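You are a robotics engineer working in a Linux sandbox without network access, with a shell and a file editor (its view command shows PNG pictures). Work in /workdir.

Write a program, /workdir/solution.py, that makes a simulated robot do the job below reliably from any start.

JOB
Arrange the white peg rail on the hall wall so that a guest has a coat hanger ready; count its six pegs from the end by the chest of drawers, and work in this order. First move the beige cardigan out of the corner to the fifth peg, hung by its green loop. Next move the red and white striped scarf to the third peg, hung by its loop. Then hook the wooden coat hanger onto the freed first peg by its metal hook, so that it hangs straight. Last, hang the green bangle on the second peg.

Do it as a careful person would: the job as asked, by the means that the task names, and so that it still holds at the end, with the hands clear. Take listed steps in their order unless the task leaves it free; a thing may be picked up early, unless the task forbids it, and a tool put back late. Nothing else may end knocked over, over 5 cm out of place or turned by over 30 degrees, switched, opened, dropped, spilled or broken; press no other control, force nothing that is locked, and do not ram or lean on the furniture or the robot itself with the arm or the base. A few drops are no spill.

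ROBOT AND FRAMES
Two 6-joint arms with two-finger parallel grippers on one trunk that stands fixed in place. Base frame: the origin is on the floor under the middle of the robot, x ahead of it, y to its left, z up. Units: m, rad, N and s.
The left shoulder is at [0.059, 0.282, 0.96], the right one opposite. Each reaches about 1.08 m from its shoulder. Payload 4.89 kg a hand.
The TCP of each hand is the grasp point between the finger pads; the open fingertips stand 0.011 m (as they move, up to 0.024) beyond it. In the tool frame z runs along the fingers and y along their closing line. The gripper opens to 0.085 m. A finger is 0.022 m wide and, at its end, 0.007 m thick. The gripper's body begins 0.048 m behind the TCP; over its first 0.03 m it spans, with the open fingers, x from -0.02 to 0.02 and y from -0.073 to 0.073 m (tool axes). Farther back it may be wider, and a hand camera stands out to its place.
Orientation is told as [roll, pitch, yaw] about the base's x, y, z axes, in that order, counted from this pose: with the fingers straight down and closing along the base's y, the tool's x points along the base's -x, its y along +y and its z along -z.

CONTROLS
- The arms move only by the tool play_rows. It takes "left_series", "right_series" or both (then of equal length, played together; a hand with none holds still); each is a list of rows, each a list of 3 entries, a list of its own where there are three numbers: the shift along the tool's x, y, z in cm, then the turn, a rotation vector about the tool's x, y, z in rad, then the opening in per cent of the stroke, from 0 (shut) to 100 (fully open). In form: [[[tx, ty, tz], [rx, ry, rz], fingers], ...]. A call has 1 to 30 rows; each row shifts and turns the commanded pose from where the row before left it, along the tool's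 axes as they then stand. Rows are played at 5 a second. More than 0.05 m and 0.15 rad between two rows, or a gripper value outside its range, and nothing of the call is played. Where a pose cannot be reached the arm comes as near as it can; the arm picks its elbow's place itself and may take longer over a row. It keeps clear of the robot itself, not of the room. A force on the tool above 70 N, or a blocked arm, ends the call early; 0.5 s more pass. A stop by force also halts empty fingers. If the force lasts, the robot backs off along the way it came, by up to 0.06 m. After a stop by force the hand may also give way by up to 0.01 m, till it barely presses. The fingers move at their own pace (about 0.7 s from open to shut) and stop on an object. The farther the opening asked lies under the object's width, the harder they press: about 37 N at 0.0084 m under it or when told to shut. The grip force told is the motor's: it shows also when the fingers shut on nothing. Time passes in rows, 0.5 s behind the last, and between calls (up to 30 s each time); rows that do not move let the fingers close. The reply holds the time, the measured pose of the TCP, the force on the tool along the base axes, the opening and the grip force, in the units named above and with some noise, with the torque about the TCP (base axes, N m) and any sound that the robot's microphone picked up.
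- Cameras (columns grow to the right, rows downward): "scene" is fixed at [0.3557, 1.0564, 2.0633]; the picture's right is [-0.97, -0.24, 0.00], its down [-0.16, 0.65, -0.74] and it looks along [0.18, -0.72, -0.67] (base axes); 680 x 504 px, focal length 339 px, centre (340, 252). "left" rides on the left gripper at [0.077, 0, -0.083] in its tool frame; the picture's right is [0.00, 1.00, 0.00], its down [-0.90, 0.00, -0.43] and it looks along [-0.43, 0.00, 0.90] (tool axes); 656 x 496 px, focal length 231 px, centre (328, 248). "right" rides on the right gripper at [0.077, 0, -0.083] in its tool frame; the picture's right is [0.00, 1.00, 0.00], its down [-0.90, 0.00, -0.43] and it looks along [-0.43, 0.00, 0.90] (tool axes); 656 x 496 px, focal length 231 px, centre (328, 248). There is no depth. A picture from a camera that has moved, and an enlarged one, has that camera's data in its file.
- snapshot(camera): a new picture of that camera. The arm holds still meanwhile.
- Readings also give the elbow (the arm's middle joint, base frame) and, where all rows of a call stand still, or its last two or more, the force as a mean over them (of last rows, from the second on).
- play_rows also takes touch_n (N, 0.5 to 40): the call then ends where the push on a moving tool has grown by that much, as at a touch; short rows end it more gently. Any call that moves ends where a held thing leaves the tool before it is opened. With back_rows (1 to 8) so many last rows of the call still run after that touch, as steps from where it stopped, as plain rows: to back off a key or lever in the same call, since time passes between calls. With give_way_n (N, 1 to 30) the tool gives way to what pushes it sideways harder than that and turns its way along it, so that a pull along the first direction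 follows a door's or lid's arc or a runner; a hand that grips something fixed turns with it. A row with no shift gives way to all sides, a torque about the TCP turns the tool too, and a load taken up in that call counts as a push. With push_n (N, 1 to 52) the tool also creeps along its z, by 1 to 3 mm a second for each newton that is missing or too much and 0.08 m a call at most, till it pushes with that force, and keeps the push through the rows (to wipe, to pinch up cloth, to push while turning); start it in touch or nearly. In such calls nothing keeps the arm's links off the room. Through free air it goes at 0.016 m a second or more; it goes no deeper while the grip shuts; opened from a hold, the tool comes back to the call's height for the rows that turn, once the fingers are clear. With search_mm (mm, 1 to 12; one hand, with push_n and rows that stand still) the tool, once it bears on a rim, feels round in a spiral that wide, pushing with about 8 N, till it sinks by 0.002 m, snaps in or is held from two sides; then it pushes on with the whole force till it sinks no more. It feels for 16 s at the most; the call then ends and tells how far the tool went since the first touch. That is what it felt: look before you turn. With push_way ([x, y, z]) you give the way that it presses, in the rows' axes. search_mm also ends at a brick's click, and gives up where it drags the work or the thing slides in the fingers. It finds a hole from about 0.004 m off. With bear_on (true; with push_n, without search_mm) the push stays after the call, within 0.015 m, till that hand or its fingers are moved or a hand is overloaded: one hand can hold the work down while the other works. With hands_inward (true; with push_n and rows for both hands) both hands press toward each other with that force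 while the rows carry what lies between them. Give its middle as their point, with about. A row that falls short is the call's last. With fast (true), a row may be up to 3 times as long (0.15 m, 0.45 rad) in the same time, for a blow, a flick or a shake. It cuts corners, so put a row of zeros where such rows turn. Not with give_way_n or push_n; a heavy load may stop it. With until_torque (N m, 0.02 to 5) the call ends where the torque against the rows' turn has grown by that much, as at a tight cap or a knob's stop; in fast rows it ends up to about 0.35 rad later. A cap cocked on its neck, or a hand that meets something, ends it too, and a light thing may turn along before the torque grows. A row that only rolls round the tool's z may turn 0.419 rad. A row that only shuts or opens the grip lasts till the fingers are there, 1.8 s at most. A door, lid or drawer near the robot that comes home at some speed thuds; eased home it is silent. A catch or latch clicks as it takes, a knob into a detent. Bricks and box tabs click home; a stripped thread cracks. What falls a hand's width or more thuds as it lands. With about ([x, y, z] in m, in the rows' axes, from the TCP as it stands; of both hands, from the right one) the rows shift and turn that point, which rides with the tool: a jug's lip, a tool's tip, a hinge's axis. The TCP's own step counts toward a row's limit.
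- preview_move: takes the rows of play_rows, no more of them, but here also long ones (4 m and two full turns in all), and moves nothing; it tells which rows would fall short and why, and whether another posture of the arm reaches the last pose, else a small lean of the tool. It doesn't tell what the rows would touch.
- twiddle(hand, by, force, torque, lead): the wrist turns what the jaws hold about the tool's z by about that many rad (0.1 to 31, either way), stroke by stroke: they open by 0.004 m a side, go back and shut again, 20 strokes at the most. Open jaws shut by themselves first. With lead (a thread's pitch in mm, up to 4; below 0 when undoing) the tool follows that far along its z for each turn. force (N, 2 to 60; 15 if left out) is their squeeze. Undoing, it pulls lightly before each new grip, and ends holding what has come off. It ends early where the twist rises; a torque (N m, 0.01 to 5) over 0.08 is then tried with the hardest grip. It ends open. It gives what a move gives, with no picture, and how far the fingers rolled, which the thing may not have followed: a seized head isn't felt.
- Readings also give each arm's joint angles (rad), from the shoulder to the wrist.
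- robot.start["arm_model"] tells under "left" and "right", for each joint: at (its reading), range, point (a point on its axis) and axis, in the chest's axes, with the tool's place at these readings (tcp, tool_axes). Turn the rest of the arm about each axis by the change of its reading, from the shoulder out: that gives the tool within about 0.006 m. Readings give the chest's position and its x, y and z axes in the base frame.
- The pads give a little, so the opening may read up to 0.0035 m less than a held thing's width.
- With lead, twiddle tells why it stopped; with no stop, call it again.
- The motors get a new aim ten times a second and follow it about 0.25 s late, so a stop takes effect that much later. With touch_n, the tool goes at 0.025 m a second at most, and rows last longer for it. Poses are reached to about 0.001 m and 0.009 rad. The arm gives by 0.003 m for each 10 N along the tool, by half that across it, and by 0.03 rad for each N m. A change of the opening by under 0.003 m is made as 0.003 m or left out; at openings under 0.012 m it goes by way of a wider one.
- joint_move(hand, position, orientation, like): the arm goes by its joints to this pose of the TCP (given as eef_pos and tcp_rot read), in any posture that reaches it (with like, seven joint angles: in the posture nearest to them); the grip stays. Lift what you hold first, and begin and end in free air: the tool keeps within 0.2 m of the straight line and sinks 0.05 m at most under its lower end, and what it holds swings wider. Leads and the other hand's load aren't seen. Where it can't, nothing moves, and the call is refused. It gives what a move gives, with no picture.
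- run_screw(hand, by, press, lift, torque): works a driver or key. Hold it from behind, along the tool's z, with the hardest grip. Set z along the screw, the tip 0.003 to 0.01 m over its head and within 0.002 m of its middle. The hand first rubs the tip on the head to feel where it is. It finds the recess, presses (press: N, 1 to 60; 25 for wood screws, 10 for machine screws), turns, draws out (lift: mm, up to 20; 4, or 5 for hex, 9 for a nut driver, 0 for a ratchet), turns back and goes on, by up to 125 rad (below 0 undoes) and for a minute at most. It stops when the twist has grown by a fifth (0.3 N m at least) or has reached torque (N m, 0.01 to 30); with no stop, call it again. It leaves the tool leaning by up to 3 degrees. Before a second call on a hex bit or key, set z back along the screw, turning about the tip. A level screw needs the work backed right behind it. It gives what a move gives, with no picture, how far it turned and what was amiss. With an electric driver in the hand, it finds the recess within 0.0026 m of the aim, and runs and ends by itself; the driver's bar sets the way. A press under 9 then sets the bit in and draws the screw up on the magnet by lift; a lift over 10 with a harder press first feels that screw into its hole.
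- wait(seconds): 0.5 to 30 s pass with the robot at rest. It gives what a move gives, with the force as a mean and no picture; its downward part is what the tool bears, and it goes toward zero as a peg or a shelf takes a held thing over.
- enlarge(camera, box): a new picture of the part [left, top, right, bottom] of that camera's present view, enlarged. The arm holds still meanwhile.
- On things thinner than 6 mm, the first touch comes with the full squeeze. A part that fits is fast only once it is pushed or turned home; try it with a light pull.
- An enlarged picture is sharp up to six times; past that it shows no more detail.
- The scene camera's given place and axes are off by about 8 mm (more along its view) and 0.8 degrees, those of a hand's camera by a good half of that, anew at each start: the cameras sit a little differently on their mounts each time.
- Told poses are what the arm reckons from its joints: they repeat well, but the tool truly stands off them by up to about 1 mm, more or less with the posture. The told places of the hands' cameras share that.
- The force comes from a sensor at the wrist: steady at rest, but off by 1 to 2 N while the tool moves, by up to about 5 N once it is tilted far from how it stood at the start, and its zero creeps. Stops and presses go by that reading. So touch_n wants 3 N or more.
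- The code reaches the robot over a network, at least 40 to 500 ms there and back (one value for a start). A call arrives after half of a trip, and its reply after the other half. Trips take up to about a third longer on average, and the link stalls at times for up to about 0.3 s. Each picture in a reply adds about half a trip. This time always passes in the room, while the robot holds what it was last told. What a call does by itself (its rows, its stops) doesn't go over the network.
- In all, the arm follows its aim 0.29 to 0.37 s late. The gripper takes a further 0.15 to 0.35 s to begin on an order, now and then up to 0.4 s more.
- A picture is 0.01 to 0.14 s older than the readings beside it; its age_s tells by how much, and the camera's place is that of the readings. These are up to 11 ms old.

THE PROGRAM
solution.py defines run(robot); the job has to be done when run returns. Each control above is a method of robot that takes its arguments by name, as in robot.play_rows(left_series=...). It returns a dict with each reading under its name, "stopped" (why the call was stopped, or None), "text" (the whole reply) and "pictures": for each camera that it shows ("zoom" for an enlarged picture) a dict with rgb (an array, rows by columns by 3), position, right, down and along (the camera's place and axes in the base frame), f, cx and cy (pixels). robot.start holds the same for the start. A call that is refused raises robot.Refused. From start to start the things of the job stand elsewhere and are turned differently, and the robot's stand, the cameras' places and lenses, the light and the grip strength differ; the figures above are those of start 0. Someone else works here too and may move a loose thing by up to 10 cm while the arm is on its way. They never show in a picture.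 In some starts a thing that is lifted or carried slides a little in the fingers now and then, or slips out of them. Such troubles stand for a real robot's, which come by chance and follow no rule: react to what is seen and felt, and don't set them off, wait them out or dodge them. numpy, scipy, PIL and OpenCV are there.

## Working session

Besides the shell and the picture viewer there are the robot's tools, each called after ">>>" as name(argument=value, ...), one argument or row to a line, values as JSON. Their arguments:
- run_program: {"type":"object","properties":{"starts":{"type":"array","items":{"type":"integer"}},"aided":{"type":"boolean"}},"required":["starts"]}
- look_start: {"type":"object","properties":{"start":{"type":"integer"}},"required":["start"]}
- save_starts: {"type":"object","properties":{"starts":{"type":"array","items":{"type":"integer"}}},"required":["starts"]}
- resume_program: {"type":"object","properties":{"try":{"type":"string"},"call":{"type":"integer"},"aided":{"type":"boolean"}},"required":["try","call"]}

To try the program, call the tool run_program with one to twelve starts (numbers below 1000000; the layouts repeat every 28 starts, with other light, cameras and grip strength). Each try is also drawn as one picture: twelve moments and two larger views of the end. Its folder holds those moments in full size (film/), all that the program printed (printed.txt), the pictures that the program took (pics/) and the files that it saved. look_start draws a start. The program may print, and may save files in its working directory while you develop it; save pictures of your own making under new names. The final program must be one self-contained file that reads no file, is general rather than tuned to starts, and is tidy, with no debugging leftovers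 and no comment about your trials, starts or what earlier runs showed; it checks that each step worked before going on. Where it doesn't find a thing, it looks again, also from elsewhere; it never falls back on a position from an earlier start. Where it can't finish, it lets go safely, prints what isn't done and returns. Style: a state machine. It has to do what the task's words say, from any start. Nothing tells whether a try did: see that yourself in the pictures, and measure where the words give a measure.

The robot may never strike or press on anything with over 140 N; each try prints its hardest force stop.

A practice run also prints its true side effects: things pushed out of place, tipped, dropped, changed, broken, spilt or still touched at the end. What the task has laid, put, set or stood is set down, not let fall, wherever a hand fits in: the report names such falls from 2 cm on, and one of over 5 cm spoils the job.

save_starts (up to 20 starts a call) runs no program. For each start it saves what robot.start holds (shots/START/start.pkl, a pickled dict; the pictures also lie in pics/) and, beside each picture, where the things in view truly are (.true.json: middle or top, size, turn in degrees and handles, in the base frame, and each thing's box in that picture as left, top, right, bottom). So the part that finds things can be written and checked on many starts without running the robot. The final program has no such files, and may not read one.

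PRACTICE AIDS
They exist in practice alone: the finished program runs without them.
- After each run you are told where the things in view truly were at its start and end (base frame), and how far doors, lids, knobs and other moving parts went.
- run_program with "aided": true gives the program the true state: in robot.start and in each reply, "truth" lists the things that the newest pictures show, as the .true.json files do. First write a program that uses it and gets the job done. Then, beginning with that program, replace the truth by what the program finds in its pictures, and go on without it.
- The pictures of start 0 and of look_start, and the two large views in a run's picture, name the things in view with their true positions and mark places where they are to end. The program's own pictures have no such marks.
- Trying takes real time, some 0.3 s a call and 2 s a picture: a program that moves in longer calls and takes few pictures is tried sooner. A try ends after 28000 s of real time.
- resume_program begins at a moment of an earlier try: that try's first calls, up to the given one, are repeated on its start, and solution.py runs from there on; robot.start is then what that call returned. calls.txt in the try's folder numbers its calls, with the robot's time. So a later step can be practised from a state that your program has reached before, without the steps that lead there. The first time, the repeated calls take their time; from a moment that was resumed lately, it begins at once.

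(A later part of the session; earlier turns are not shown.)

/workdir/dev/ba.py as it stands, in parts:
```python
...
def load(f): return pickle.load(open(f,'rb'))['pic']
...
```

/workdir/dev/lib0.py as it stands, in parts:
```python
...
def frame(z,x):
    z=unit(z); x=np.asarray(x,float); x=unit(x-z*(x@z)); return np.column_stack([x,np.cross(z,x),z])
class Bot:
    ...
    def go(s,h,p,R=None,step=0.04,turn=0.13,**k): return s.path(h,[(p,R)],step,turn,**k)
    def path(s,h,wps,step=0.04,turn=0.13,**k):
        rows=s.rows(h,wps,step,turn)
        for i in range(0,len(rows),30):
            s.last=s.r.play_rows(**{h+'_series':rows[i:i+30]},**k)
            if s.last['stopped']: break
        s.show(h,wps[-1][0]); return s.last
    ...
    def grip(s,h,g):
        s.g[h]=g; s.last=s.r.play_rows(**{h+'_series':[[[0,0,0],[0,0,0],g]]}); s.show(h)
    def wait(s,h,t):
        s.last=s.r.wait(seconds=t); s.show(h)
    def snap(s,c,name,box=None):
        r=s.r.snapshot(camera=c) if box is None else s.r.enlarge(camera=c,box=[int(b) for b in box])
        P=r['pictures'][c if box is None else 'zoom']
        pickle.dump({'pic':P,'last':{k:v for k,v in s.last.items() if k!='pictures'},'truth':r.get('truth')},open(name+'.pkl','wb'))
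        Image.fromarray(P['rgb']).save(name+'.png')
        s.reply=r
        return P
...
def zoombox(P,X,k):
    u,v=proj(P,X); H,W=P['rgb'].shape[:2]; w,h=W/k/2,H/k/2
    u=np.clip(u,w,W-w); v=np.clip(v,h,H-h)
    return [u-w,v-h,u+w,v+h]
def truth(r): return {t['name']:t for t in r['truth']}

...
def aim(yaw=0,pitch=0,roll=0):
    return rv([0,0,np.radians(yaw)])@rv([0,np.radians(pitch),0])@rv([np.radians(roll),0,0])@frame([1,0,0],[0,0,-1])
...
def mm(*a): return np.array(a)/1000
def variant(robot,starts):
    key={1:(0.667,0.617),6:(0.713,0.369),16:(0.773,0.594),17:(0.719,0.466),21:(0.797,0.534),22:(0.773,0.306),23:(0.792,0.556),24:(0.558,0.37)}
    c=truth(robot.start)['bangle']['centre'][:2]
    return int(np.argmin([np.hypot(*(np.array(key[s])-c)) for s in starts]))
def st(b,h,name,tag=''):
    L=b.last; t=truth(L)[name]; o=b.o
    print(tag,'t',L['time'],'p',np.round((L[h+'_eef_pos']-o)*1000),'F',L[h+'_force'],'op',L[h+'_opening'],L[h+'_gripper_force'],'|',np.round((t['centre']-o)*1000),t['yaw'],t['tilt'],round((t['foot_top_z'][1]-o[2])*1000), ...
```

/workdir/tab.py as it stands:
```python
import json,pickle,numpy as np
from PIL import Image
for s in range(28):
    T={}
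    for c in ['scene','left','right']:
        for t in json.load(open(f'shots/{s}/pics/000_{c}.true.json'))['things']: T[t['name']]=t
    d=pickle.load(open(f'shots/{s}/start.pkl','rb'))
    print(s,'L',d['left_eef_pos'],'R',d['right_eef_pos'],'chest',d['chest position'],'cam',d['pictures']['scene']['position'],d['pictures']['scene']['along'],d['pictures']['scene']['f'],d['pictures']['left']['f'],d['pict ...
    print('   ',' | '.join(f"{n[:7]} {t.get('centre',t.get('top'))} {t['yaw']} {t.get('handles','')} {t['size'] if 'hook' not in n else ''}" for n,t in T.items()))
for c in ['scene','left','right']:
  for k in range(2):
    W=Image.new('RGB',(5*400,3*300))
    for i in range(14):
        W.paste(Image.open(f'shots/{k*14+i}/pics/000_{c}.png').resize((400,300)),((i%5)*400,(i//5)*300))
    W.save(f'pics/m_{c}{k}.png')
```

```bash
cd /workdir && cat dev/gm2.py dev/kin.py dev/geo.py dev/ba.py dev/mont.py dev/tab.py; cat dev/e5.py
```

```text
import sys,glob; sys.path.insert(0,'/workdir/dev')
from ba import *
from scipy import ndimage as ndi
np.set_printoptions(precision=2,suppress=True,linewidth=200)
fs,_,A0,c0,_,ref=pickle.load(open('dev/gm.pkl','rb'))
s,c=0.4302,0.9027; A0=np.array([[0,-c,-s],[1,0,0],[0,-s,c]]); c0=np.array([0.0765,0,-0.083])
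Ps=[load(f) for f in fs]
def sdf(rgb):
    g=cv2.GaussianBlur(rgb[...,1].astype(np.float32),(0,0),0.7)
    m=(g<0.5*np.percentile(g,88,axis=1)[:,None]).astype(np.uint8); m[:255]=0; m[-1]=1
    n,lab=cv2.connectedComponents(m); m=(lab==lab[-1,0]).astype(np.uint8)
    n,lab=cv2.connectedComponents(1-m); m=(lab!=lab[0,0]).astype(np.uint8)
    d=cv2.distanceTransform(1-m,cv2.DIST_L2,0)-cv2.distanceTransform(m,cv2.DIST_L2,0); return cv2.GaussianBlur(d-0.5*np.sign(d),(0,0),0.8)
S=[sdf(P['rgb']) for P in Ps]; G=[cv2.GaussianBlur(P['rgb'][...,1].astype(np.float32),(0,0),0.8) for P in Ps]
# segments in the 3x picture, with a guess of tool x
seg=[((95,572),(268,368),.0135),((315,331),(345,315),.0135),((362,311),(392,311),.0135),((420,331),(480,316),.006),((500,300),(540,270),.0135),((575,237),(615,178),.008),
((680,125),(698,94),.011),((706,88),(738,88),.011),((749,100),(760,160),0),((755,195),(692,350),-.011),((664,388),(715,495),.0175),((790,514),(838,491),.010),((847,482),(851,463),.010),((860,458),(928,458),.010),((945,462),(1012,480),.010)]
def back(p,x):
    d=A0@np.array([((p[0]+.5)/3-328)/230.9,((p[1]+.5)/3+260-248)/230.9,1]); o=c0+A0@[-0.0033,0,-0.003]; return o+d*(x-o[0])/d[0]
X0=np.array([[back(a,x),back(b,x)] for a,b,x in seg]); X0[8]=[back(seg[8][0],.008),back(seg[8][1],-.008)]
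print(X0.reshape(-1,6)*1000)
t=np.linspace(0,1,4)[None,:,None]
def pts(X):
    p=(X[:,:1]*(1-t)+X[:,1:]*t).reshape(-1,3); d=np.repeat(X[:,1]-X[:,0],4,0); m=np.array([1,-1,1])
    return np.vstack([p,p*m]),np.vstack([d,-d*m])
def pr(x,p):
    q=(p-c0-A0@x[:3])@(A0@rv(x[3:6])); return q[:,:2]/q[:,2:]*230.9+[327.5,247.5]
def samp(I,uv): return ndi.map_coordinates(I,[uv[...,1],uv[...,0]],order=1,mode='nearest',output=float)
def nrm(x,p,d):
    a=pr(x,p+d*0.01)-pr(x,p); a/=np.linalg.norm(a,axis=1,keepdims=True); return np.column_stack([a[:,1],-a[:,0]])
def edges(g,uv,n,w):
    s=np.arange(-w,w+.01,0.25); pro=samp(g,uv[:,None]+n[:,None]*(s[None,:,None]+.5))-samp(g,uv[:,None]+n[:,None]*(s[None,:,None]-.5))
    k=pro.argmax(1); top=pro.max(1); wt=np.clip(pro-0.6*top[:,None],0,None)*(abs(s-s[k][:,None])<2)
    return (wt*s).sum(1)/(wt.sum(1)+1e-9),(top>6)&(uv[:,1]<490)&(uv[:,0]>4)&(uv[:,0]<651)
p,d=pts(X0); C=[]
for Sd in S:
    gr=np.stack(np.meshgrid(*[np.arange(-k,k+1)*.001 for k in (11,11,20)]),-1).reshape(-1,1,3)
    q=((p[1::2]-c0)@A0)[None]-gr; uv=q[...,:2]/q[...,2:]*230.9+[327.5,247.5]
    cost=np.where(uv[...,1]<490,np.minimum(abs(samp(Sd,uv)),5),3).mean(1); x=gr[cost.argmin(),0]
    C.append(np.r_[x,0,0,0,0])
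C=np.array(C); X=X0.copy(); N=len(C)
known={}
for st in (1,2):
    cal=pickle.load(open(f'runs/005_start{st}/cal.pkl','rb'))
    for h in 'lr': known[fs.index(f'runs/006_start{st}/{h}.pkl')]=cal[h]
for it,w in enumerate((6,4,3,2.5)):
    p,d=pts(X); O=[]
    for x,g in zip(C,G):
        uv,n=pr(x,p),nrm(x,p,d); o,ok=edges(g,uv,n,w); O.append((uv+n*o[:,None],n*ok[:,None]))
    def res(z):
        Cc=z[:N*7].reshape(N,7); Xc=z[N*7:].reshape(-1,2,3); p,_=pts(Xc)
        r=np.concatenate([((pr(x,p)-u)*n).sum(1)+x[6]*100*(n!=0).any(1) for x,(u,n) in zip(Cc,O)])/0.2
        r=np.sign(r)*np.sqrt(2*np.log1p(r*r/2))
        e=(Xc-X0); dd=X0[:,1]-X0[:,0]; dd/=np.linalg.norm(dd,axis=1,keepdims=True)
        return np.concatenate([r,(Cc/[.003,.003,.005,.005,.005,.005,.005]).ravel(),e.ravel()/0.01,(e*dd[:,None]).sum(2).ravel()/0.0005,(Xc[8:10,:,1].ravel()+0.0426)/0.0002,(Xc[9,:,0]+0.011)/0.0002,(Xc[6,:,0]-0.011)/0.0003]+[(Cc[i,:6]-k)/[.001,.001,.003,.001,.001,.001] for i,k in known.items()])
    z=least_squares(res,np.r_[C.ravel(),X.ravel()],x_scale=0.001,max_nfev=15).x
    C=z[:N*7].reshape(N,7); X=z[N*7:].reshape(-1,2,3); r=res(z)[:N*len(p)].reshape(N,2,-1,4); print(np.median(abs(r))*.2,np.median(abs(r),(0,1,3))*.2)
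print(X.reshape(-1,6)*1000); print(C.mean(0)*1000,C.std(0)*1000)
for i,k in known.items(): print(C[i]*1000,k*1000)
pickle.dump((X,dict(zip(fs,C))),open('dev/gm2.pkl','wb'))
ims=[]
for i in (0,3,4,6,15,20):
    im=cv2.resize(Ps[i]['rgb'][260:],None,fx=1.5,fy=1.5)
    for q in pr(C[i],pts(X)[0]): cv2.circle(im,(int(q[0]*1.5+.75),int((q[1]-260)*1.5+.75)),1,(0,0,255),-1)
    ims.append(im)
Image.fromarray(np.vstack([np.hstack(ims[i:i+2]) for i in (0,2,4)])).save('pics/a.png')
import sys; sys.path.insert(0,'/workdir/dev')
from lib0 import *
def fk(M,q):
    R=np.eye(3); t=np.array([0,0,0.96]); pts=[]; ax=[]
    for a0,p,a,qi in zip(M['at'],np.array(M['point']),np.array(M['axis']),q):
        pts.append(R@p+t); ax.append(R@a); Ri=rv(a*(qi-a0)); t=t+R@(p-Ri@p); R=R@Ri
    return np.array(pts),np.array(ax),R@M['tcp']+t,R@np.array(M['tool_axes']).T
if __name__=='__main__':
    np.set_printoptions(precision=3,suppress=True)
    for s,qs in((1,[[-0.52, 0.016, 0.0, 1.058, 2.416, 1.038, -0.113],[-0.578, -0.281, 0.0, 1.604, 2.887, 0.997, -0.007],[-0.852, -0.532, 0.0, 1.723, 1.19, 1.571, -0.852]]),(2,[[-0.358, -0.037, 0.0, 1.136, 2.464, 1.213, -0.077],[-0.372, 0.003, 0.0, 1.07, 2.438, 1.222, -0.073]])):
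        M=pickle.load(open(f'shots/{s}/start.pkl','rb'))['arm_model']['right']
        for q in qs: 
            r=fk(M,q); print(s,r[0][3:].tolist().__repr__()[:0],r[0][3:],r[2])
import sys,glob; sys.path.insert(0,'/workdir/dev')
from ba import *
np.set_printoptions(precision=1,suppress=True,linewidth=200)
_,CAL=pickle.load(open('/workdir/dev/gm2.pkl','rb'))
def pic(run,name,h):
    st=run.split('start')[1]; return fix(load(f'/workdir/runs/{run}/{name}.pkl'),CAL[f'runs/006_start{st}/{h}.pkl'])
def tri(obs):
    A=np.zeros((3,3)); b=np.zeros(3)
    for P,uv in obs:
        d=rays(P,uv); M=np.eye(3)-np.outer(d,d); A+=M; b+=M@P['position']
    X=np.linalg.solve(A,b); return X,max(np.linalg.norm(proj(P,X)-.5-uv) for P,uv in obs)
def onplane(P,uv,ax,val):
    d=rays(P,uv); return P['position']+d*((val-P['position'][ax])/d[...,ax])[...,None]
def ortho(P,o,ax,val,ur,zr,s,grid=20):
    u=np.arange(ur[0],ur[1],1/s); z=np.arange(zr[1],zr[0],-1/s); U,Z=np.meshgrid(u,z); V=np.full_like(U,val)
    X=np.stack([(V,U,Z),(U,V,Z),(U,Z,V)][ax],-1)/1000+o; uv=(proj(P,X)-.5).astype(np.float32)
    im=cv2.remap(P['rgb'],uv[...,0],uv[...,1],cv2.INTER_CUBIC); ov=im.copy()
    for a in range(ur[0]//grid*grid,ur[1],grid): x=int((a-ur[0])*s); cv2.line(ov,(x,0),(x,9999),(0,0,255))
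    for a in range(zr[0]//grid*grid,zr[1],grid): y=int((zr[1]-a)*s); cv2.line(ov,(0,y),(9999,y),(0,0,255))
    im=cv2.addWeighted(im,.7,ov,.3,0)
    for a in range(ur[0]//grid*grid,ur[1],grid): cv2.putText(im,str(a),(int((a-ur[0])*s),12),0,.4,(0,0,255))
    for a in range(zr[0]//grid*grid,zr[1],grid): cv2.putText(im,str(a),(0,int((zr[1]-a)*s)),0,.4,(0,0,255))
    return im
import sys,glob; sys.path.insert(0,'/workdir/dev')
from lib0 import *
from scipy.optimize import least_squares
def load(f): return pickle.load(open(f,'rb'))['pic']
def axes(P):
    A=np.column_stack([P['right'],P['down'],P['along']]); U,_,V=np.linalg.svd(A); return U@V
def fix(P,x):
    A=axes(P); Q=dict(P); Q['position']=P['position']+A@x[:3]; A=A@rv(x[3:6]); Q['right'],Q['down'],Q['along']=A.T; return Q
def rays(P,uv,df=0,k1=0):
    uv=np.asarray(uv,float); n=(uv+0.5-[P['cx'],P['cy']])/(P['f']*(1+df)); n=n*(1+k1*(n**2).sum(-1,keepdims=True))
    d=n[...,:1]*P['right']+n[...,1:]*P['down']+P['along']; return d/np.linalg.norm(d,axis=-1,keepdims=True)
def calib(files,extra=False):
    Ps=[load(f) for f in files]; sift=cv2.SIFT_create(4000,contrastThreshold=0.015); K=[]
    for P in Ps:
        g=cv2.cvtColor(P['rgb'],cv2.COLOR_RGB2GRAY); m=np.full(g.shape,255,np.uint8); m[350:]=0; m[275:,170:490]=0
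        k,d=sift.detectAndCompute(g,m); K.append((np.array([a.pt for a in k])-0.25,d))
    M=[]
    for i in range(len(Ps)):
        for j in range(i):
            ms=[a for a,b in cv2.BFMatcher().knnMatch(K[i][1],K[j][1],k=2) if a.distance<0.75*b.distance]
            if len(ms)>5: M.append((i,j,K[i][0][[a.queryIdx for a in ms]],K[j][0][[a.trainIdx for a in ms]]))
    def res(x):
        Q=[fix(P,x) for P in Ps]; o=[]
        for i,j,a,b in M:
            ra,rb=rays(Q[i],a,*x[6:]),rays(Q[j],b,*x[6:]); t=unit(Q[i]['position']-Q[j]['position'])
            na,nb=np.cross(t,ra),np.cross(t,rb)
            o.append(231*(na*rb).sum(1)/np.sqrt((na**2).sum(1)+(nb**2).sum(1)))
        return np.concatenate(o)
    x=np.zeros(8 if extra else 6)
    for s in (2,0.7,0.3): x=least_squares(res,x,loss='cauchy',f_scale=s,x_scale=0.01).x
    r=res(x); print(len(r),(abs(r)<1).sum(),np.median(abs(r)).round(3),(x*1000).round(2)); return x
if __name__=='__main__':
    C={}
    for d in sys.argv[1:]:
        for h in 'lr':
            fs=sorted(glob.glob(f'{d}/c{h}?.pkl')); C[h]=calib(fs); calib(fs,True)
        pickle.dump(C,open(d+'/cal.pkl','wb'))
import sys
from PIL import Image
out=sys.argv[1]; cols=int(sys.argv[2]); w=int(sys.argv[3]); fs=sys.argv[4:]
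h=int(w*496/656); rows=(len(fs)+cols-1)//cols
W=Image.new('RGB',(cols*w,rows*h))
for i,f in enumerate(fs): W.paste(Image.open(f).convert('RGB').resize((w,h),Image.LANCZOS),((i%cols)*w,(i//cols)*h))
W.save(out)
def run(robot):
    b=Bot(robot); T=truth(robot.start)
    o=b.o=np.array(T['left peg rail hook']['top'])-[0,.0005,0]
    h='left'; R=aim(0); n='scarf'
    b.g[h]=0; b.path(h,[(o+mm(-200,0,-29),R),(o+mm(-100,0,-29),R)]); b.snap(h,'a')
    def sig():
        t=truth(b.last)[n]; return np.r_[np.array(t['handles'][0])*1000,t['yaw'],t['tilt']]
    for y,z in [(y,-29) for y in (-52,-44,-36,-28,-20,-10,0,10,20,28,36,44)]+[(y,0) for y in (40,32,22)]+[(y,0) for y in(-22,-32,-40)]:
        b.path(h,[(o+mm(-85,*(b.pose(h)[0]-o)[1:]*1000),R),(o+mm(-85,y,z),R)]); b.wait(h,1); s0=sig()
        for x in range(-57,8,3):
            b.go(h,o+mm(x-24,y,z),R)
            if abs(sig()-s0).max()>1.5: break
        print(y,z,'tip x',x,'d',np.round(sig()-s0),'from',np.round(s0-np.r_[o*1000,0,0]))cat: dev/tab.py: No such file or directory
```

View /workdir/start0/pics/000_scene.png

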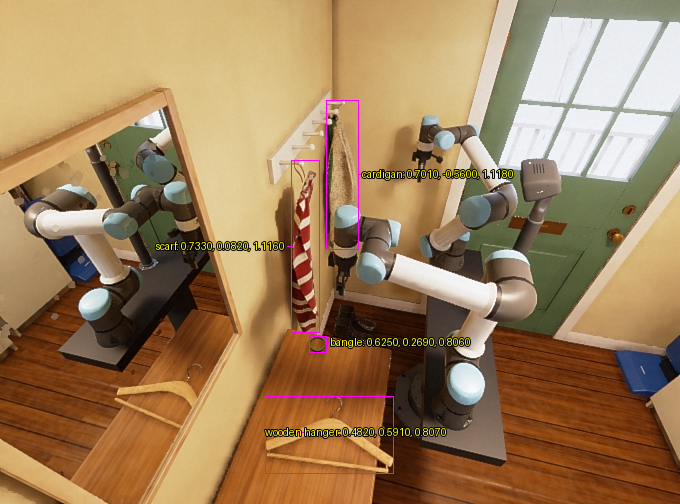

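```bash
cd /workdir && python tab.py | head -40; python - <<'E'
import pickle,numpy as np
np.set_printoptions(precision=3,suppress=True,linewidth=200)
S=pickle.load(open('shots/0/start.pkl','rb'))
print(S.keys())
for h in('left','right'):
    for k,v in S['arm_model'][h].items(): print(h,k,np.array(v).tolist())
print([k for k in S['arm_model']])
E
cat shots/0/pics/*scene.true.json | head -c 3500; ls shots/0 shots/0/pics
```

```text
0 L [0.5125, 0.2821, 1.2299] R [0.3014, -0.5418, 1.2298] chest [0.0, 0.0001, 0.96] cam [0.3557 1.0564 2.0633] [ 0.1795 -0.7218 -0.6684] 339.2 230.9 (496, 656, 3)
    cardiga [0.701, -0.56, 1.118] 86.0 [[0.754, -0.538, 1.498]] [0.229, 0.836, 0.175] | fifth p [0.746, -0.408, 1.563] -90.0   | scarf [0.733, 0.082, 1.116] -90.0 [[0.693, 0.098, 1.481]] [0.198, 0.864, 0.133] | third p [0.746, -0.158, 1.563] -90.0   | wooden  [0.482, 0.591, 0.807] -174.0  [0.439, 0.232, 0.014] | left pe [0.746, 0.092, 1.563] -90.0   | bangle [0.625, 0.269, 0.806] -104.0  [0.074, 0.074, 0.012] | second  [0.746, -0.033, 1.563] -90.0  
1 L [0.5136, 0.2822, 1.2294] R [0.3244, -0.5187, 1.2299] chest [-0.0, -0.0001, 0.9601] cam [-0.0873  0.8982  1.93  ] [ 0.5263 -0.6301 -0.571 ] 371.1 230.9 (496, 656, 3)
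    cardiga [0.751, -0.51, 1.118] 86.0 [[0.804, -0.488, 1.498]] [0.229, 0.836, 0.175] | fifth p [0.796, -0.357, 1.563] -90.0   | scarf [0.783, 0.132, 1.116] -90.0 [[0.743, 0.148, 1.481]] [0.198, 0.864, 0.133] | third p [0.796, -0.107, 1.563] -90.0   | wooden  [0.489, 0.52, 0.807] 90.0  [0.439, 0.232, 0.014] | left pe [0.796, 0.143, 1.563] -90.0   | bangle [0.667, 0.617, 0.806] -21.0  [0.074, 0.074, 0.012] | second  [0.796, 0.018, 1.563] -90.0  
2 L [0.5127, 0.2822, 1.2294] R [0.5129, -0.282, 1.23] chest [0.0001, -0.0001, 0.9599] cam [0.5335 1.035  2.156 ] [ 0.074  -0.6665 -0.7418] 324.5 230.9 (496, 656, 3)
    cardiga [0.751, -0.46, 1.118] 86.0 [[0.804, -0.438, 1.498]] [0.229, 0.836, 0.175] | fifth p [0.796, -0.307, 1.563] -90.0   | scarf [0.783, 0.182, 1.116] -90.0 [[0.743, 0.198, 1.481]] [0.198, 0.864, 0.133] | third p [0.796, -0.057, 1.563] -90.0   | wooden  [0.489, 0.57, 0.807] 90.0  [0.439, 0.232, 0.014] | left pe [0.796, 0.193, 1.563] -90.0   | bangle [0.791, 0.561, 0.806] 31.0  [0.074, 0.074, 0.012] | second  [0.796, 0.068, 1.563] -90.0  
3 L [0.5128, 0.282, 1.2296] R [0.3257, -0.5171, 1.2298] chest [-0.0, 0.0, 0.9598] cam [-0.6376  1.8629  1.667 ] [ 0.6232 -0.7446 -0.239 ] 677.2 230.9 (496, 656, 3)
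    cardiga [0.701, -0.51, 1.118] 86.0 [[0.754, -0.488, 1.498]] [0.229, 0.836, 0.175] | fifth p [0.746, -0.357, 1.563] -90.0   | scarf [0.733, 0.132, 1.116] -90.0 [[0.693, 0.148, 1.481]] [0.198, 0.864, 0.133] | third p [0.746, -0.107, 1.563] -90.0   | wooden  [0.538, 0.737, 0.807] 155.0  [0.439, 0.232, 0.014] | left pe [0.746, 0.143, 1.563] -90.0   | bangle [0.39, 0.393, 0.806] -7.0  [0.074, 0.074, 0.012] | second  [0.746, 0.018, 1.563] -90.0  
4 L [0.5128, 0.2822, 1.2292] R [0.3038, -0.5399, 1.2292] chest [-0.0, -0.0, 0.9601] cam [0.3781 1.0631 2.1514] [ 0.176  -0.6698 -0.7214] 323.3 230.9 (496, 656, 3)
    cardiga [0.801, -0.56, 1.118] 86.0 [[0.854, -0.538, 1.498]] [0.229, 0.836, 0.175] | fifth p [0.846, -0.408, 1.563] -90.0   | scarf [0.833, 0.082, 1.116] -90.0 [[0.793, 0.098, 1.481]] [0.198, 0.864, 0.133] | third p [0.846, -0.158, 1.563] -90.0   | wooden  [0.516, 0.597, 0.807] 100.0  [0.439, 0.232, 0.014] | left pe [0.846, 0.092, 1.563] -90.0   | bangle [0.634, 0.29, 0.806] 79.0  [0.074, 0.074, 0.012] | second  [0.846, -0.033, 1.563] -90.0  
5 L [0.5126, 0.282, 1.2301] R [0.3418, -0.4979, 1.2299] chest [0.0, -0.0001, 0.9601] cam [-0.1121  0.9426  2.1444] [ 0.4949 -0.5374 -0.6828] 373.7 230.9 (496, 656, 3)
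    cardiga [0.701, -0.46, 1.118] 86.0 [[0.754, -0.438, 1.498]] [0.229, 0.836, 0.175] | fifth p [0.746, -0.307, 1.563] -90.0   | scarf [0.733, 0.182, 1.116] -90.0 [[0.693, 0.198, 1.481]] [0.198, 0.864, 0.133] | third p [0.746, -0.057, 1.563] -90.0   | wooden  [0.432, 0.675, 0.807] -76.0  [0.439, 0.232, 0.014] | left pe [0.746, 0.193, 1.563] -90.0   | bangle [0.707, 0.577, 0.806] 101.0  [0.074, 0.074, 0.012] | second  [0.746, 0.068, 1.563] -90.0  
6 L [0.5127, 0.282, 1.2295] R [0.3178, -0.526, 1.2296] chest [-0.0, -0.0, 0.9601] cam [0.6982 0.914  2.2029] [-0.0949 -0.6308 -0.7702] 332.1 230.9 (496, 656, 3)
    cardiga [0.751, -0.51, 1.118] 86.0 [[0.804, -0.488, 1.498]] [0.229, 0.836, 0.175] | fifth p [0.796, -0.357, 1.563] -90.0   | scarf [0.783, 0.132, 1.116] -90.0 [[0.743, 0.148, 1.481]] [0.198, 0.864, 0.133] | third p [0.796, -0.107, 1.563] -90.0   | wooden  [0.571, 0.572, 0.807] -1.0  [0.439, 0.232, 0.014] | left pe [0.796, 0.143, 1.563] -90.0   | bangle [0.713, 0.369, 0.806] -125.0  [0.074, 0.074, 0.012] | second  [0.796, 0.018, 1.563] -90.0  
7 L [0.5124, 0.282, 1.2294] R [0.5129, -0.2823, 1.2287] chest [0.0002, 0.0002, 0.96] cam [0.7089 1.169  1.9854] [-0.1009 -0.7561 -0.6466] 324.8 230.9 (496, 656, 3)
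    cardiga [0.751, -0.46, 1.118] 86.0 [[0.804, -0.438, 1.498]] [0.229, 0.836, 0.175] | fifth p [0.796, -0.307, 1.563] -90.0   | scarf [0.783, 0.182, 1.116] -90.0 [[0.743, 0.198, 1.481]] [0.198, 0.864, 0.133] | third p [0.796, -0.057, 1.563] -90.0   | wooden  [0.489, 0.57, 0.807] 90.0  [0.439, 0.232, 0.014] | left pe [0.796, 0.193, 1.563] -90.0   | bangle [0.724, 0.481, 0.806] -119.0  [0.074, 0.074, 0.012] | second  [0.796, 0.068, 1.563] -90.0  
8 L [0.513, 0.2819, 1.2289] R [0.304, -0.5393, 1.2293] chest [-0.0, -0.0001, 0.96] cam [-0.0955  1.2265  2.228 ] [ 0.4248 -0.666  -0.6132] 462.9 230.9 (496, 656, 3)
    cardiga [0.751, -0.56, 1.118] 86.0 [[0.804, -0.538, 1.498]] [0.229, 0.836, 0.175] | fifth p [0.796, -0.408, 1.563] -90.0   | scarf [0.783, 0.082, 1.116] -90.0 [[0.743, 0.098, 1.481]] [0.198, 0.864, 0.133] | third p [0.796, -0.158, 1.563] -90.0   | wooden  [0.475, 0.539, 0.807] -77.0  [0.439, 0.232, 0.014] | left pe [0.796, 0.092, 1.563] -90.0   | bangle [0.72, 0.413, 0.806] 48.0  [0.074, 0.074, 0.012] | second  [0.796, -0.033, 1.563] -90.0  
9 L [0.5128, 0.282, 1.2295] R [0.5125, -0.2819, 1.2299] chest [-0.0, 0.0001, 0.96] cam [0.7104 1.0158 2.1129] [-0.0506 -0.6893 -0.7227] 327.9 230.9 (496, 656, 3)
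    cardiga [0.801, -0.46, 1.118] 86.0 [[0.854, -0.438, 1.498]] [0.229, 0.836, 0.175] | fifth p [0.846, -0.307, 1.563] -90.0   | scarf [0.833, 0.182, 1.116] -90.0 [[0.793, 0.198, 1.481]] [0.198, 0.864, 0.133] | third p [0.846, -0.057, 1.563] -90.0   | wooden  [0.553, 0.502, 0.807] 95.0  [0.439, 0.232, 0.014] | left pe [0.846, 0.193, 1.563] -90.0   | bangle [0.789, 0.622, 0.806] -4.0  [0.074, 0.074, 0.012] | second  [0.846, 0.068, 1.563] -90.0  
10 L [0.5131, 0.2819, 1.23] R [0.5127, -0.2824, 1.2298] chest [-0.0001, -0.0001, 0.9601] cam [0.6964 1.155  2.0074] [-0.0899 -0.7465 -0.6593] 324.4 230.9 (496, 656, 3)
    cardiga [0.751, -0.46, 1.118] 86.0 [[0.804, -0.438, 1.498]] [0.229, 0.836, 0.175] | fifth p [0.796, -0.307, 1.563] -90.0   | scarf [0.783, 0.182, 1.116] -90.0 [[0.743, 0.198, 1.481]] [0.198, 0.864, 0.133] | third p [0.796, -0.057, 1.563] -90.0   | wooden  [0.489, 0.57, 0.807] 90.0  [0.439, 0.232, 0.014] | left pe [0.796, 0.193, 1.563] -90.0   | bangle [0.676, 0.591, 0.806] -25.0  [0.074, 0.074, 0.012] | second  [0.796, 0.068, 1.563] -90.0  
11 L [0.5123, 0.2818, 1.2301] R [0.3443, -0.4942, 1.2295] chest [0.0001, 0.0, 0.9599] cam [-0.0793  1.0915  1.9144] [ 0.4907 -0.6645 -0.5636] 364.7 230.9 (496, 656, 3)
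    cardiga [0.701, -0.46, 1.118] 86.0 [[0.754, -0.438, 1.498]] [0.229, 0.836, 0.175] | fifth p [0.746, -0.307, 1.563] -90.0   | scarf [0.733, 0.182, 1.116] -90.0 [[0.693, 0.198, 1.481]] [0.198, 0.864, 0.133] | third p [0.746, -0.057, 1.563] -90.0   | wooden  [0.438, 0.642, 0.807] -95.0  [0.439, 0.232, 0.014] | left pe [0.746, 0.193, 1.563] -90.0   | bangle [0.679, 0.678, 0.806] 22.0  [0.074, 0.074, 0.012] | second  [0.746, 0.068, 1.563] -90.0  
12 L [0.5128, 0.2822, 1.2298] R [0.3277, -0.5142, 1.2299] chest [0.0001, 0.0001, 0.9601] cam [0.5797 1.1482 2.2101] [ 0.0723 -0.6582 -0.7493] 319.7 230.9 (496, 656, 3)
    cardiga [0.801, -0.51, 1.118] 86.0 [[0.854, -0.488, 1.498]] [0.229, 0.836, 0.175] | fifth p [0.846, -0.357, 1.563] -90.0   | scarf [0.833, 0.132, 1.116] -90.0 [[0.793, 0.148, 1.481]] [0.198, 0.864, 0.133] | third p [0.846, -0.107, 1.563] -90.0   | wooden  [0.648, 0.7, 0.807] -87.0  [0.439, 0.232, 0.014] | left pe [0.846, 0.143, 1.563] -90.0   | bangle [0.842, 0.602, 0.806] 61.0  [0.074, 0.074, 0.012] | second  [0.846, 0.018, 1.563] -90.0  
13 L [0.5127, 0.2817, 1.229] R [0.2982, -0.5459, 1.2291] chest [0.0001, 0.0001, 0.9601] cam [0.3747 0.8669 2.2065] [ 0.1321 -0.628  -0.7669] 329.6 230.9 (496, 656, 3)
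    cardiga [0.701, -0.56, 1.118] 86.0 [[0.754, -0.538, 1.498]] [0.229, 0.836, 0.175] | fifth p [0.746, -0.408, 1.563] -90.0   | scarf [0.733, 0.082, 1.116] -90.0 [[0.693, 0.098, 1.481]] [0.198, 0.864, 0.133] | third p [0.746, -0.158, 1.563] -90.0   | wooden  [0.439, 0.47, 0.807] 90.0  [0.439, 0.232, 0.014] | left pe [0.746, 0.092, 1.563] -90.0   | bangle [0.679, 0.309, 0.806] -87.0  [0.074, 0.074, 0.012] | second  [0.746, -0.033, 1.563] -90.0  
14 L [0.5124, 0.2819, 1.2295] R [0.3768, -0.6485, 1.2296] chest [-0.0, 0.0001, 0.96] cam [0.5113 0.8016 2.2185] [ 0.1436 -0.6194 -0.7718] 332.2 230.9 (496, 656, 3)
    cardiga [0.851, -0.61, 1.118] 86.0 [[0.904, -0.588, 1.498]] [0.229, 0.836, 0.175] | fifth p [0.896, -0.457, 1.563] -90.0   | scarf [0.883, 0.032, 1.116] -90.0 [[0.843, 0.048, 1.481]] [0.198, 0.864, 0.133] | third p [0.896, -0.207, 1.563] -90.0   | wooden  [0.583, 0.406, 0.807] 94.0  [0.439, 0.232, 0.014] | left pe [0.896, 0.043, 1.563] -90.0   | bangle [0.785, 0.499, 0.806] 46.0  [0.074, 0.074, 0.012] | second  [0.896, -0.082, 1.563] -90.0  
15 L [0.5125, 0.2818, 1.2296] R [0.3235, -0.5207, 1.229] chest [-0.0, 0.0002, 0.96] cam [0.5672 1.0004 2.1403] [ 0.0759 -0.6768 -0.7323] 324.6 230.9 (496, 656, 3)
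    cardiga [0.801, -0.51, 1.118] 86.0 [[0.854, -0.488, 1.498]] [0.229, 0.836, 0.175] | fifth p [0.846, -0.357, 1.563] -90.0   | scarf [0.833, 0.132, 1.116] -90.0 [[0.793, 0.148, 1.481]] [0.198, 0.864, 0.133] | third p [0.846, -0.107, 1.563] -90.0   | wooden  [0.539, 0.52, 0.807] 90.0  [0.439, 0.232, 0.014] | left pe [0.846, 0.143, 1.563] -90.0   | bangle [0.749, 0.581, 0.806] -60.0  [0.074, 0.074, 0.012] | second  [0.846, 0.018, 1.563] -90.0  
16 L [0.5126, 0.2818, 1.2292] R [0.3265, -0.5154, 1.2297] chest [0.0, -0.0, 0.96] cam [0.5564 1.2273 2.0351] [ 0.0437 -0.7422 -0.6687] 317.6 230.9 (496, 656, 3)
    cardiga [0.751, -0.51, 1.118] 86.0 [[0.804, -0.488, 1.498]] [0.229, 0.836, 0.175] | fifth p [0.796, -0.357, 1.563] -90.0   | scarf [0.783, 0.132, 1.116] -90.0 [[0.743, 0.148, 1.481]] [0.198, 0.864, 0.133] | third p [0.796, -0.107, 1.563] -90.0   | wooden  [0.545, 0.641, 0.807] 80.0  [0.439, 0.232, 0.014] | left pe [0.796, 0.143, 1.563] -90.0   | bangle [0.773, 0.594, 0.806] -87.0  [0.074, 0.074, 0.012] | second  [0.796, 0.018, 1.563] -90.0  
17 L [0.5127, 0.282, 1.2296] R [0.3224, -0.5208, 1.2295] chest [-0.0001, 0.0002, 0.9601] cam [0.6282 1.1735 2.036 ] [-0.0409 -0.7381 -0.6734] 318.4 230.9 (496, 656, 3)
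    cardiga [0.751, -0.51, 1.118] 86.0 [[0.804, -0.488, 1.498]] [0.229, 0.836, 0.175] | fifth p [0.796, -0.357, 1.563] -90.0   | scarf [0.783, 0.132, 1.116] -90.0 [[0.743, 0.148, 1.481]] [0.198, 0.864, 0.133] | third p [0.796, -0.107, 1.563] -90.0   | wooden  [0.471, 0.598, 0.807] -94.0  [0.439, 0.232, 0.014] | left pe [0.796, 0.143, 1.563] -90.0   | bangle [0.719, 0.466, 0.806] 71.0  [0.074, 0.074, 0.012] | second  [0.796, 0.018, 1.563] -90.0  
18 L [0.5126, 0.282, 1.2296] R [0.513, -0.2825, 1.2301] chest [0.0001, -0.0, 0.9601] cam [-0.003   0.6442  2.2072] [ 0.5078 -0.4421 -0.7394] 388.7 230.9 (496, 656, 3)
    cardiga [0.801, -0.46, 1.118] 86.0 [[0.854, -0.438, 1.498]] [0.229, 0.836, 0.175] | fifth p [0.846, -0.307, 1.563] -90.0   | scarf [0.833, 0.182, 1.116] -90.0 [[0.793, 0.198, 1.481]] [0.198, 0.864, 0.133] | third p [0.846, -0.057, 1.563] -90.0   | wooden  [0.533, 0.548, 0.807] 90.0  [0.439, 0.232, 0.014] | left pe [0.846, 0.193, 1.563] -90.0   | bangle [0.835, 0.483, 0.806] -31.0  [0.074, 0.074, 0.012] | second  [0.846, 0.068, 1.563] -90.0  
19 L [0.5128, 0.2818, 1.2295] R [0.5131, -0.282, 1.2304] chest [0.0, 0.0002, 0.96] cam [-3.0000e-04  9.2490e-01  1.9979e+00] [ 0.4735 -0.6231 -0.6226] 360.9 230.9 (496, 656, 3)
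    cardiga [0.751, -0.46, 1.118] 86.0 [[0.804, -0.438, 1.498]] [0.229, 0.836, 0.175] | fifth p [0.796, -0.307, 1.563] -90.0   | scarf [0.783, 0.182, 1.116] -90.0 [[0.743, 0.198, 1.481]] [0.198, 0.864, 0.133] | third p [0.796, -0.057, 1.563] -90.0   | wooden  [0.47, 0.532, 0.807] 92.0  [0.439, 0.232, 0.014] | left pe [0.796, 0.193, 1.563] -90.0   | bangle [0.734, 0.591, 0.806] 177.0  [0.074, 0.074, 0.012] | second  [0.796, 0.068, 1.563] -90.0  
dict_keys(['stopped', 'text', 'time', 'left_eef_pos', 'left_tcp_rot', 'left_force', 'left_moment', 'left_opening', 'left_gripper_force', 'left_joint angles', 'left_elbow', 'right_eef_pos', 'right_tcp_rot', 'right_force', 'right_moment', 'right_opening', 'right_gripper_force', 'right_joint angles', 'right_elbow', 'chest position', 'chest axes', 'pictures', 'arm_model'])
left at [0.00838, -0.0672, 0.0, 1.41215, 1.34565, 1.57097, 0.00925]
left range [[-2.96706, 2.96706], [-1.65806, 1.95477], [0.0, 0.0], [0.03491, 2.86234], [-1.15192, 4.76475], [-2.96706, 2.96706], [-3.05433, 3.05433]]
left point [[0.06, 0.42, 0.0], [0.0589, 0.282, 0.0], [0.0589, 0.282, 0.0], [0.0314, 0.4132, 0.424], [0.4134, 0.4101, 0.5119], [0.4123, 0.2831, 0.5119], [0.5124, 0.2822, 0.4119]]
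left axis [[0.0, 0.0, -1.0], [0.0083, 1.0, 0.0], [0.0, 0.0, 0.0], [0.0083, 1.0, 0.0], [-0.0083, -1.0, 0.0], [1.0, -0.0083, 0.0008], [-0.0008, -0.0002, 1.0]]
left slides [False, False, False, False, False, False, False]
left tcp [0.5125, 0.2823, 0.2699]
left tool_axes [[-1.0, -0.0009, -0.0008], [-0.0009, 1.0, 0.0002], [0.0008, 0.0002, -1.0]]
right at [-0.98471, -0.56182, 0.0, 1.73416, 1.17269, 1.57167, -0.98314]
right range [[-2.96706, 2.96706], [-1.65806, 1.95477], [0.0, 0.0], [0.03491, 2.86234], [-1.15192, 4.76475], [-2.96706, 2.96706], [-3.05433, 3.05433]]
right point [[0.06, -0.42, 0.0], [0.175, -0.3437, 0.0], [0.175, -0.3437, 0.0], [-0.0594, -0.2275, 0.3597], [0.1404, -0.5285, 0.5118], [0.2462, -0.4582, 0.5118], [0.3015, -0.5416, 0.4118]]
right axis [[0.0, 0.0, 1.0], [0.8331, 0.5531, 0.0], [0.0, 0.0, 0.0], [0.8331, 0.5531, 0.0], [-0.8331, -0.5531, 0.0], [-0.5531, 0.8331, -0.0003], [-0.0006, -0.0008, -1.0]]
right slides [False, False, False, False, False, False, False]
right tcp [0.3014, -0.5418, 0.2698]
right tool_axes [[-1.0, 0.0016, 0.0006], [0.0016, 1.0, -0.0008], [-0.0006, -0.0008, -1.0]]
['left', 'right']
{"time_s": 0.0, "things": [{"name": "cardigan", "centre": [0.701, -0.56, 1.118], "size": [0.229, 0.836, 0.175], "yaw": 86.0, "tilt": 93, "foot_top_z": [0.658, 1.578], "handles": [[0.754, -0.538, 1.498]], "box": [326, 100, 358, 249]}, {"name": "fifth peg rail hook", "top": [0.746, -0.408, 1.563], "size": [0.008, 0.015], "yaw": -90.0}, {"name": "scarf", "centre": [0.733, 0.082, 1.116], "size": [0.198, 0.864, 0.133], "yaw": -90.0, "tilt": 103, "foot_top_z": [0.663, 1.569], "handles": [[0.693, 0.098, 1.481]], "box": [291, 160, 319, 332]}, {"name": "third peg rail hook", "top": [0.746, -0.158, 1.563], "size": [0.008, 0.015], "yaw": -90.0}, {"name": "wooden hanger",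 "centre": [0.482, 0.591, 0.807], "size": [0.439, 0.232, 0.014], "yaw": -174.0, "tilt": 0, "foot_top_z": [0.8, 0.814], "box": [265, 396, 393, 473]}, {"name": "left peg rail hook", "top": [0.746, 0.092, 1.563], "size": [0.008, 0.015], "yaw": -90.0}, {"name": "bangle", "centre": [0.625, 0.269, 0.806], "size": [0.074, 0.074, 0.012], "yaw": -104.0, "tilt": 0, "foot_top_z": [0.8, 0.812], "box": [309, 336, 326, 352]}, {"name": "second peg rail hook", "top": [0.746, -0.033, 1.563], "size": [0.008, 0.015], "yaw": -90.0}]}shots/0:
pics
start.pkl

shots/0/pics:
000_left.json
000_left.png
000_left.true.json
000_right.json
000_right.png
000_right.true.json
000_scene.json
000_scene.png
000_scene.true.jsonException ignored on flushing sys.stdout:
BrokenPipeError: [Errno 32] Broken pipe
```

```bash
cd /workdir && ls runs/005_start1 runs/006_start0 runs/012_start1 runs/013_start1; python dev/mont.py pics/a.png 2 656 runs/006_start0/l.png runs/006_start0/r.png runs/006_start14/l.png runs/006_start14/r.png
```

```text
runs/005_start1:
cal.pkl
calls.txt
cl0.pkl
cl0.png
cl1.pkl
cl1.png
cl2.pkl
cl2.png
cl3.pkl
cl3.png
cl4.pkl
cl4.png
cl5.pkl
cl5.png
cr0.pkl
cr0.png
cr1.pkl
cr1.png
cr2.pkl
cr2.png
cr3.pkl
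cr3.png
cr4.pkl
cr4.png
film
film.png
fl.pkl
fl.png
flz.pkl
flz.png
fr.pkl
fr.png
frz.pkl
frz.png
pics
pl0.pkl
pl0.png
pl1.pkl
pl1.png
pl2.pkl
pl2.png
plz0.pkl
plz0.png
plz1.pkl
plz1.png
plz2.pkl
plz2.png
pr0.pkl
pr0.png
pr1.pkl
pr1.png
pr2.pkl
pr2.png
printed.txt
prz0.pkl
prz0.png
prz1.pkl
prz1.png
prz2.pkl
prz2.png
solution.py

runs/006_start0:
calls.txt
film
film.png
l.pkl
l.png
pics
printed.txt
r.pkl
r.png
solution.py

runs/012_start1:
calls.txt
cardigan0.pkl
cardigan0.png
cardigan1.pkl
cardigan1.png
cardigan2.pkl
cardigan2.png
cardigan3.pkl
cardigan3.png
film
film.png
pics
printed.txt
scarf0.pkl
scarf0.png
scarf1.pkl
scarf1.png
scarf2.pkl
scarf2.png
scarf3.pkl
scarf3.png
solution.py

runs/013_start1:
a.pkl
a.png
calls.txt
film
film.png
pics
printed.txt
solution.py
```

View /workdir/pics/a.png

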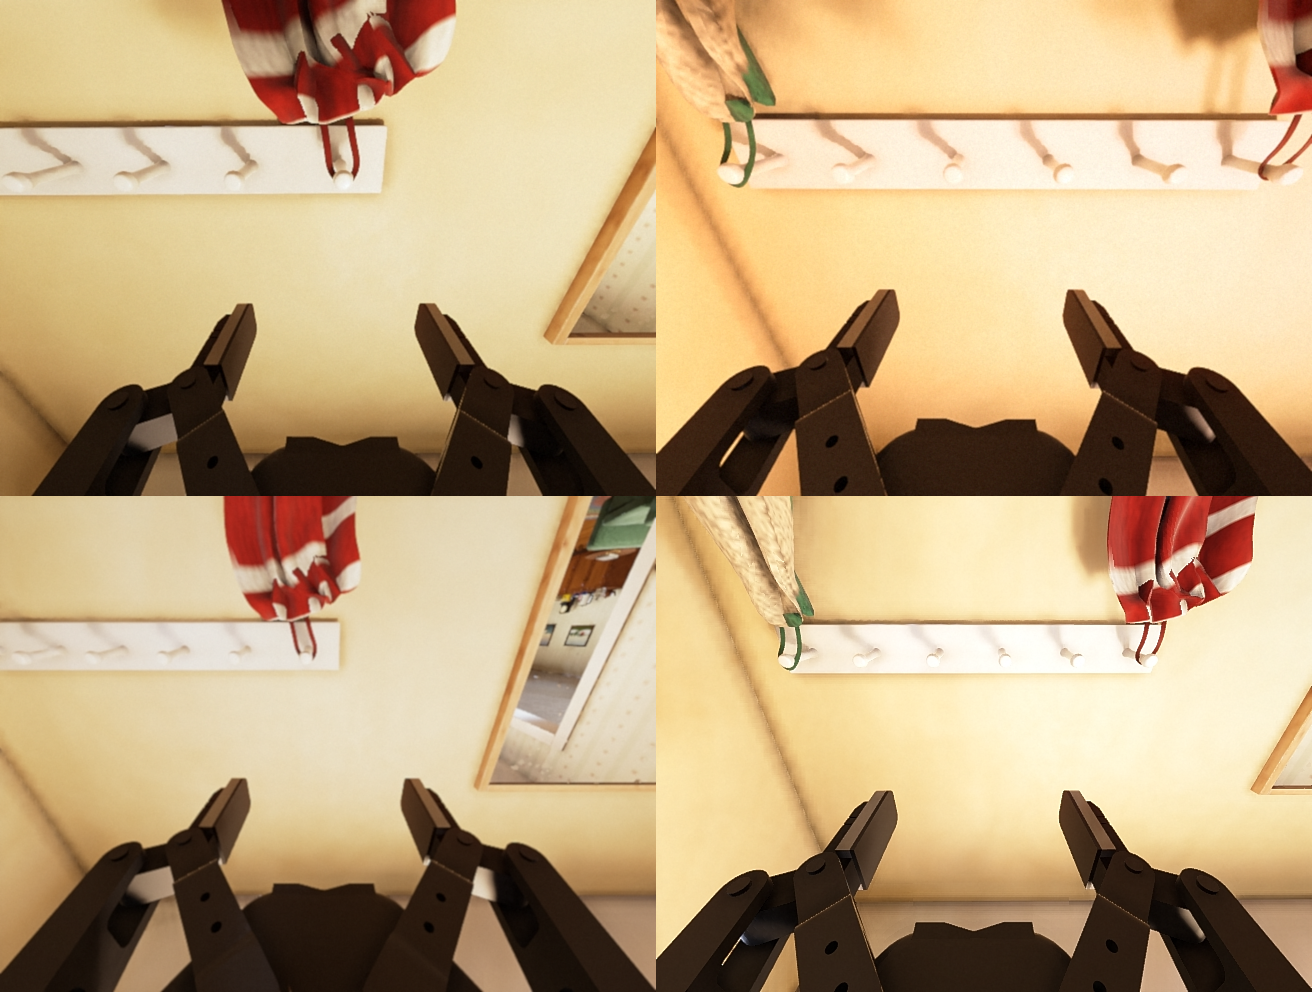

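```bash
cd /workdir && cat > dev/e6.py <<'E'
def run(robot):
    b=Bot(robot); T=truth(robot.start); v=variant(robot,[1,6,16])
    o=b.o=np.array(T['left peg rail hook']['top'])-[0,.0005+.625,0]
    h='right'; R=aim(-10); n='cardigan'; z=R[:,2]
    # observer
    Rl=frame([0.55,-0.8,0.25],[0,0,-1]); 
    b.path('left',[((0.52,0.08,1.6),aim(0)),((0.66,-0.17,1.62),Rl)])
    def look(name):
        P=b.snap('left','tmp') if not hasattr(b,'P') else b.P
        b.P=P; b.snap('left',name,zoombox(P,o+mm(-30,60,-30),3))
    g=o+mm(0,-4,-78)
    b.path(h,[((0.42,-0.36,1.3),aim(0,45)),(g-0.16*z,R)]); b.go(h,g-0.05*z,R); b.go(h,g,R,touch_n=8); st(b,h,n,'in')
    b.grip(h,0); b.wait(h,.5); st(b,h,n,'grip'); look('g0')
    if v==0:
        for dz in range(8,70,6):
            b.go(h,g+mm(0,0,dz),R); b.wait(h,.5); st(b,h,n,'lift')
            if dz==8: f0=b.last['right_force'][2]
            if abs(b.last['right_force'][2]-f0)>8: break
        look('g1')
    up=mm(0,0,[22,28,16][v])
    b.go(h,g+up,R,step=.01); st(b,h,n,'up'); look('g2')
    b.go(h,g+up-0.08*z,R,touch_n=6); st(b,h,n,'out'); look('g3')
    g5=g+mm(0,125,0)
    b.go(h,g5+up-0.08*z,R,step=.02); b.wait(h,1); st(b,h,n,'over'); look('g4')
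    b.go(h,g5+up+mm(10,0,0),R,touch_n=6); st(b,h,n,'on'); look('g5')
    b.go(h,g5+mm(10,0,-2),R,step=.005); st(b,h,n,'down'); look('g6')
    b.grip(h,100); b.wait(h,.5); st(b,h,n,'open')
    b.go(h,g5-0.12*z,R,step=.01); b.wait(h,2); st(b,h,n,'away'); look('g7')
E
cat dev/lib0.py dev/e6.py > solution.py
```

```text
(no output)
```

>>> run_program(
  starts=[1],
  aided=true,
)

```text
start 1: the program ran to its end; ended at 59 s after 35 calls; force stops 1, the hardest at 80 N; side effects: cardigan on hook is still touched; picture: runs/015_start1/film.png
truly, at the start (base frame, m): cardigan middle [0.751, -0.51, 1.118], turned 86.0 degrees; fifth peg rail hook top [0.796, -0.357, 1.563], turned -90.0 degrees; scarf middle [0.783, 0.132, 1.116], turned -90.0 degrees; third peg rail hook top [0.796, -0.107, 1.563], turned -90.0 degrees; wooden hanger middle [0.489, 0.52, 0.807], turned 90.0 degrees; left peg rail hook top [0.796, 0.143, 1.563], turned -90.0 degrees; bangle middle [0.667, 0.617, 0.806], turned -21.0 degrees; second peg rail hook top [0.796, 0.018, 1.563], turned -90.0 degrees
truly, at the end (base frame, m): cardigan middle [0.629, -0.383, 1.111], turned 100.0 degrees; fifth peg rail hook top [0.796, -0.357, 1.563], turned -90.0 degrees; scarf middle [0.783, 0.132, 1.116], turned -90.0 degrees; third peg rail hook top [0.796, -0.107, 1.563], turned -90.0 degrees; wooden hanger middle [0.489, 0.52, 0.807], turned 90.0 degrees; left peg rail hook top [0.796, 0.143, 1.563], turned -90.0 degrees; bangle middle [0.667, 0.617, 0.806], turned -21.0 degrees; second peg rail hook top [0.796, 0.018, 1.563], turned -90.0 degrees
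in t 13.6 p [ -0.  -4. -78.] F [-0.5, 1.2, -2.9] op 0.0852 0.0 | [ -45.  -28. -445.] 86.0 93 15 [  8.  -6. -65.] 
grip t 17.1 p [  0.  -4. -78.] F [-0.5, 0.9, -2.8] op 0.0775 27.4 | [ -45.  -29. -445.] 85.0 92 15 [  9.  -8. -65.] 
lift t 20.9 p [  1.  -5. -71.] F [0.1, 1.4, -6.6] op 0.0773 27.4 | [ -44.  -34. -443.] 85.0 86 17 [  7.  -7. -57.] 
lift t 23.4 p [  0.  -4. -65.] F [0.0, 0.6, -11.6] op 0.0773 27.1 | [ -44.  -33. -437.] 85.0 86 23 [  7.  -6. -52.] 
lift t 25.9 p [ -0.  -3. -58.] F [-1.4, 0.9, -11.8] op 0.0773 26.0 | [ -47.  -23. -423.] 84.0 94 36 [  9.  -7. -46.] 
lift t 28.3 p [ -0.  -4. -52.] F [-1.6, 1.2, -13.4] op 0.0768 25.8 | [ -54.  -16. -413.] 85.0 101 45 [ 12.  -9. -41.] 
lift t 30.8 p [  0.  -4. -50.] F [-5.2, 3.1, -23.7] op 0.0768 25.4 | [ -60.  -12. -410.] 85.0 103 48 [ 12.  -9. -40.] 
up t 32.6 p [  0.  -4. -51.] F [-0.6, 2.1, -9.4] op 0.0768 25.8 | [ -55.  -18. -411.] 85.0 102 47 [ 12.  -9. -40.] 
r at [-19.8  -1.4 -52.3] F [0.2, -0.9, -6.4] M [0.06, -0.5, 0.0] op 0.0768 25.1 stopped in row 2 (right hand): the force on the tool changed by as much as was asked; the comma 
out t 35.4 p [-20.  -1. -52.] F [0.2, -0.9, -6.4] op 0.0768 25.1 | [ -79.  -15. -417.] 84.0 96 42 [ -9.  -6. -41.] and): the force on the tool changed by as muc
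r at [-32.   40.5 -68.5] F [1.4, -0.7, -9.4] M [-0.28, -0.62, 0.12] op 0.0739 25.6 stopped in row 6 (right hand): the force on the tool passed its limit at 80 N (the readings are ['stops so far: 1, the hardest at 80 N']
over t 39.7 p [-34.  36. -65.] F [-0.4, 1.1, -6.6] op 0.0739 27.7 | [ -69.   74. -416.] 73.0 100 38 [-22.  23. -45.] 
r at [ -6.2  89.1 -59.1] F [-0.4, -0.1, -4.9] M [-0.04, -0.45, -0.02] op 0.0739 28.0 stopped in row 3 (right hand): the force on the tool changed by as much as was asked; the comma ['stops so far: 1, the hardest at 80 N']
on t 44.1 p [ -6.  89. -59.] F [-0.4, -0.1, -4.9] op 0.0739 28.0 | [ -52.  122. -413.] 74.0 96 43 [  5.  77. -38.] and): the force on the tool changed by as muc
down t 47.5 p [  5. 120. -79.] F [-11.5, -2.8, -6.4] op 0.0768 27.4 | [ -39.  134. -435.] 88.0 86 20 [  7. 110. -51.] 
open t 52.0 p [  5. 122. -79.] F [-0.9, 0.7, -6.5] op 0.0852 0.1 | [ -41.   90. -452.] 95.0 92 8 [  2. 116. -72.] 
away t 58.3 p [-113.  142.  -78.] F [0.2, 1.4, -7.0] op 0.0852 0.1 | [-167.   99. -452.] 100.0 95 7 [-117.  140.  -75.]
```

```bash
cd /workdir && python dev/mont.py pics/a.png 4 400 runs/015_start1/g?.png
```

```text
(no output)
```

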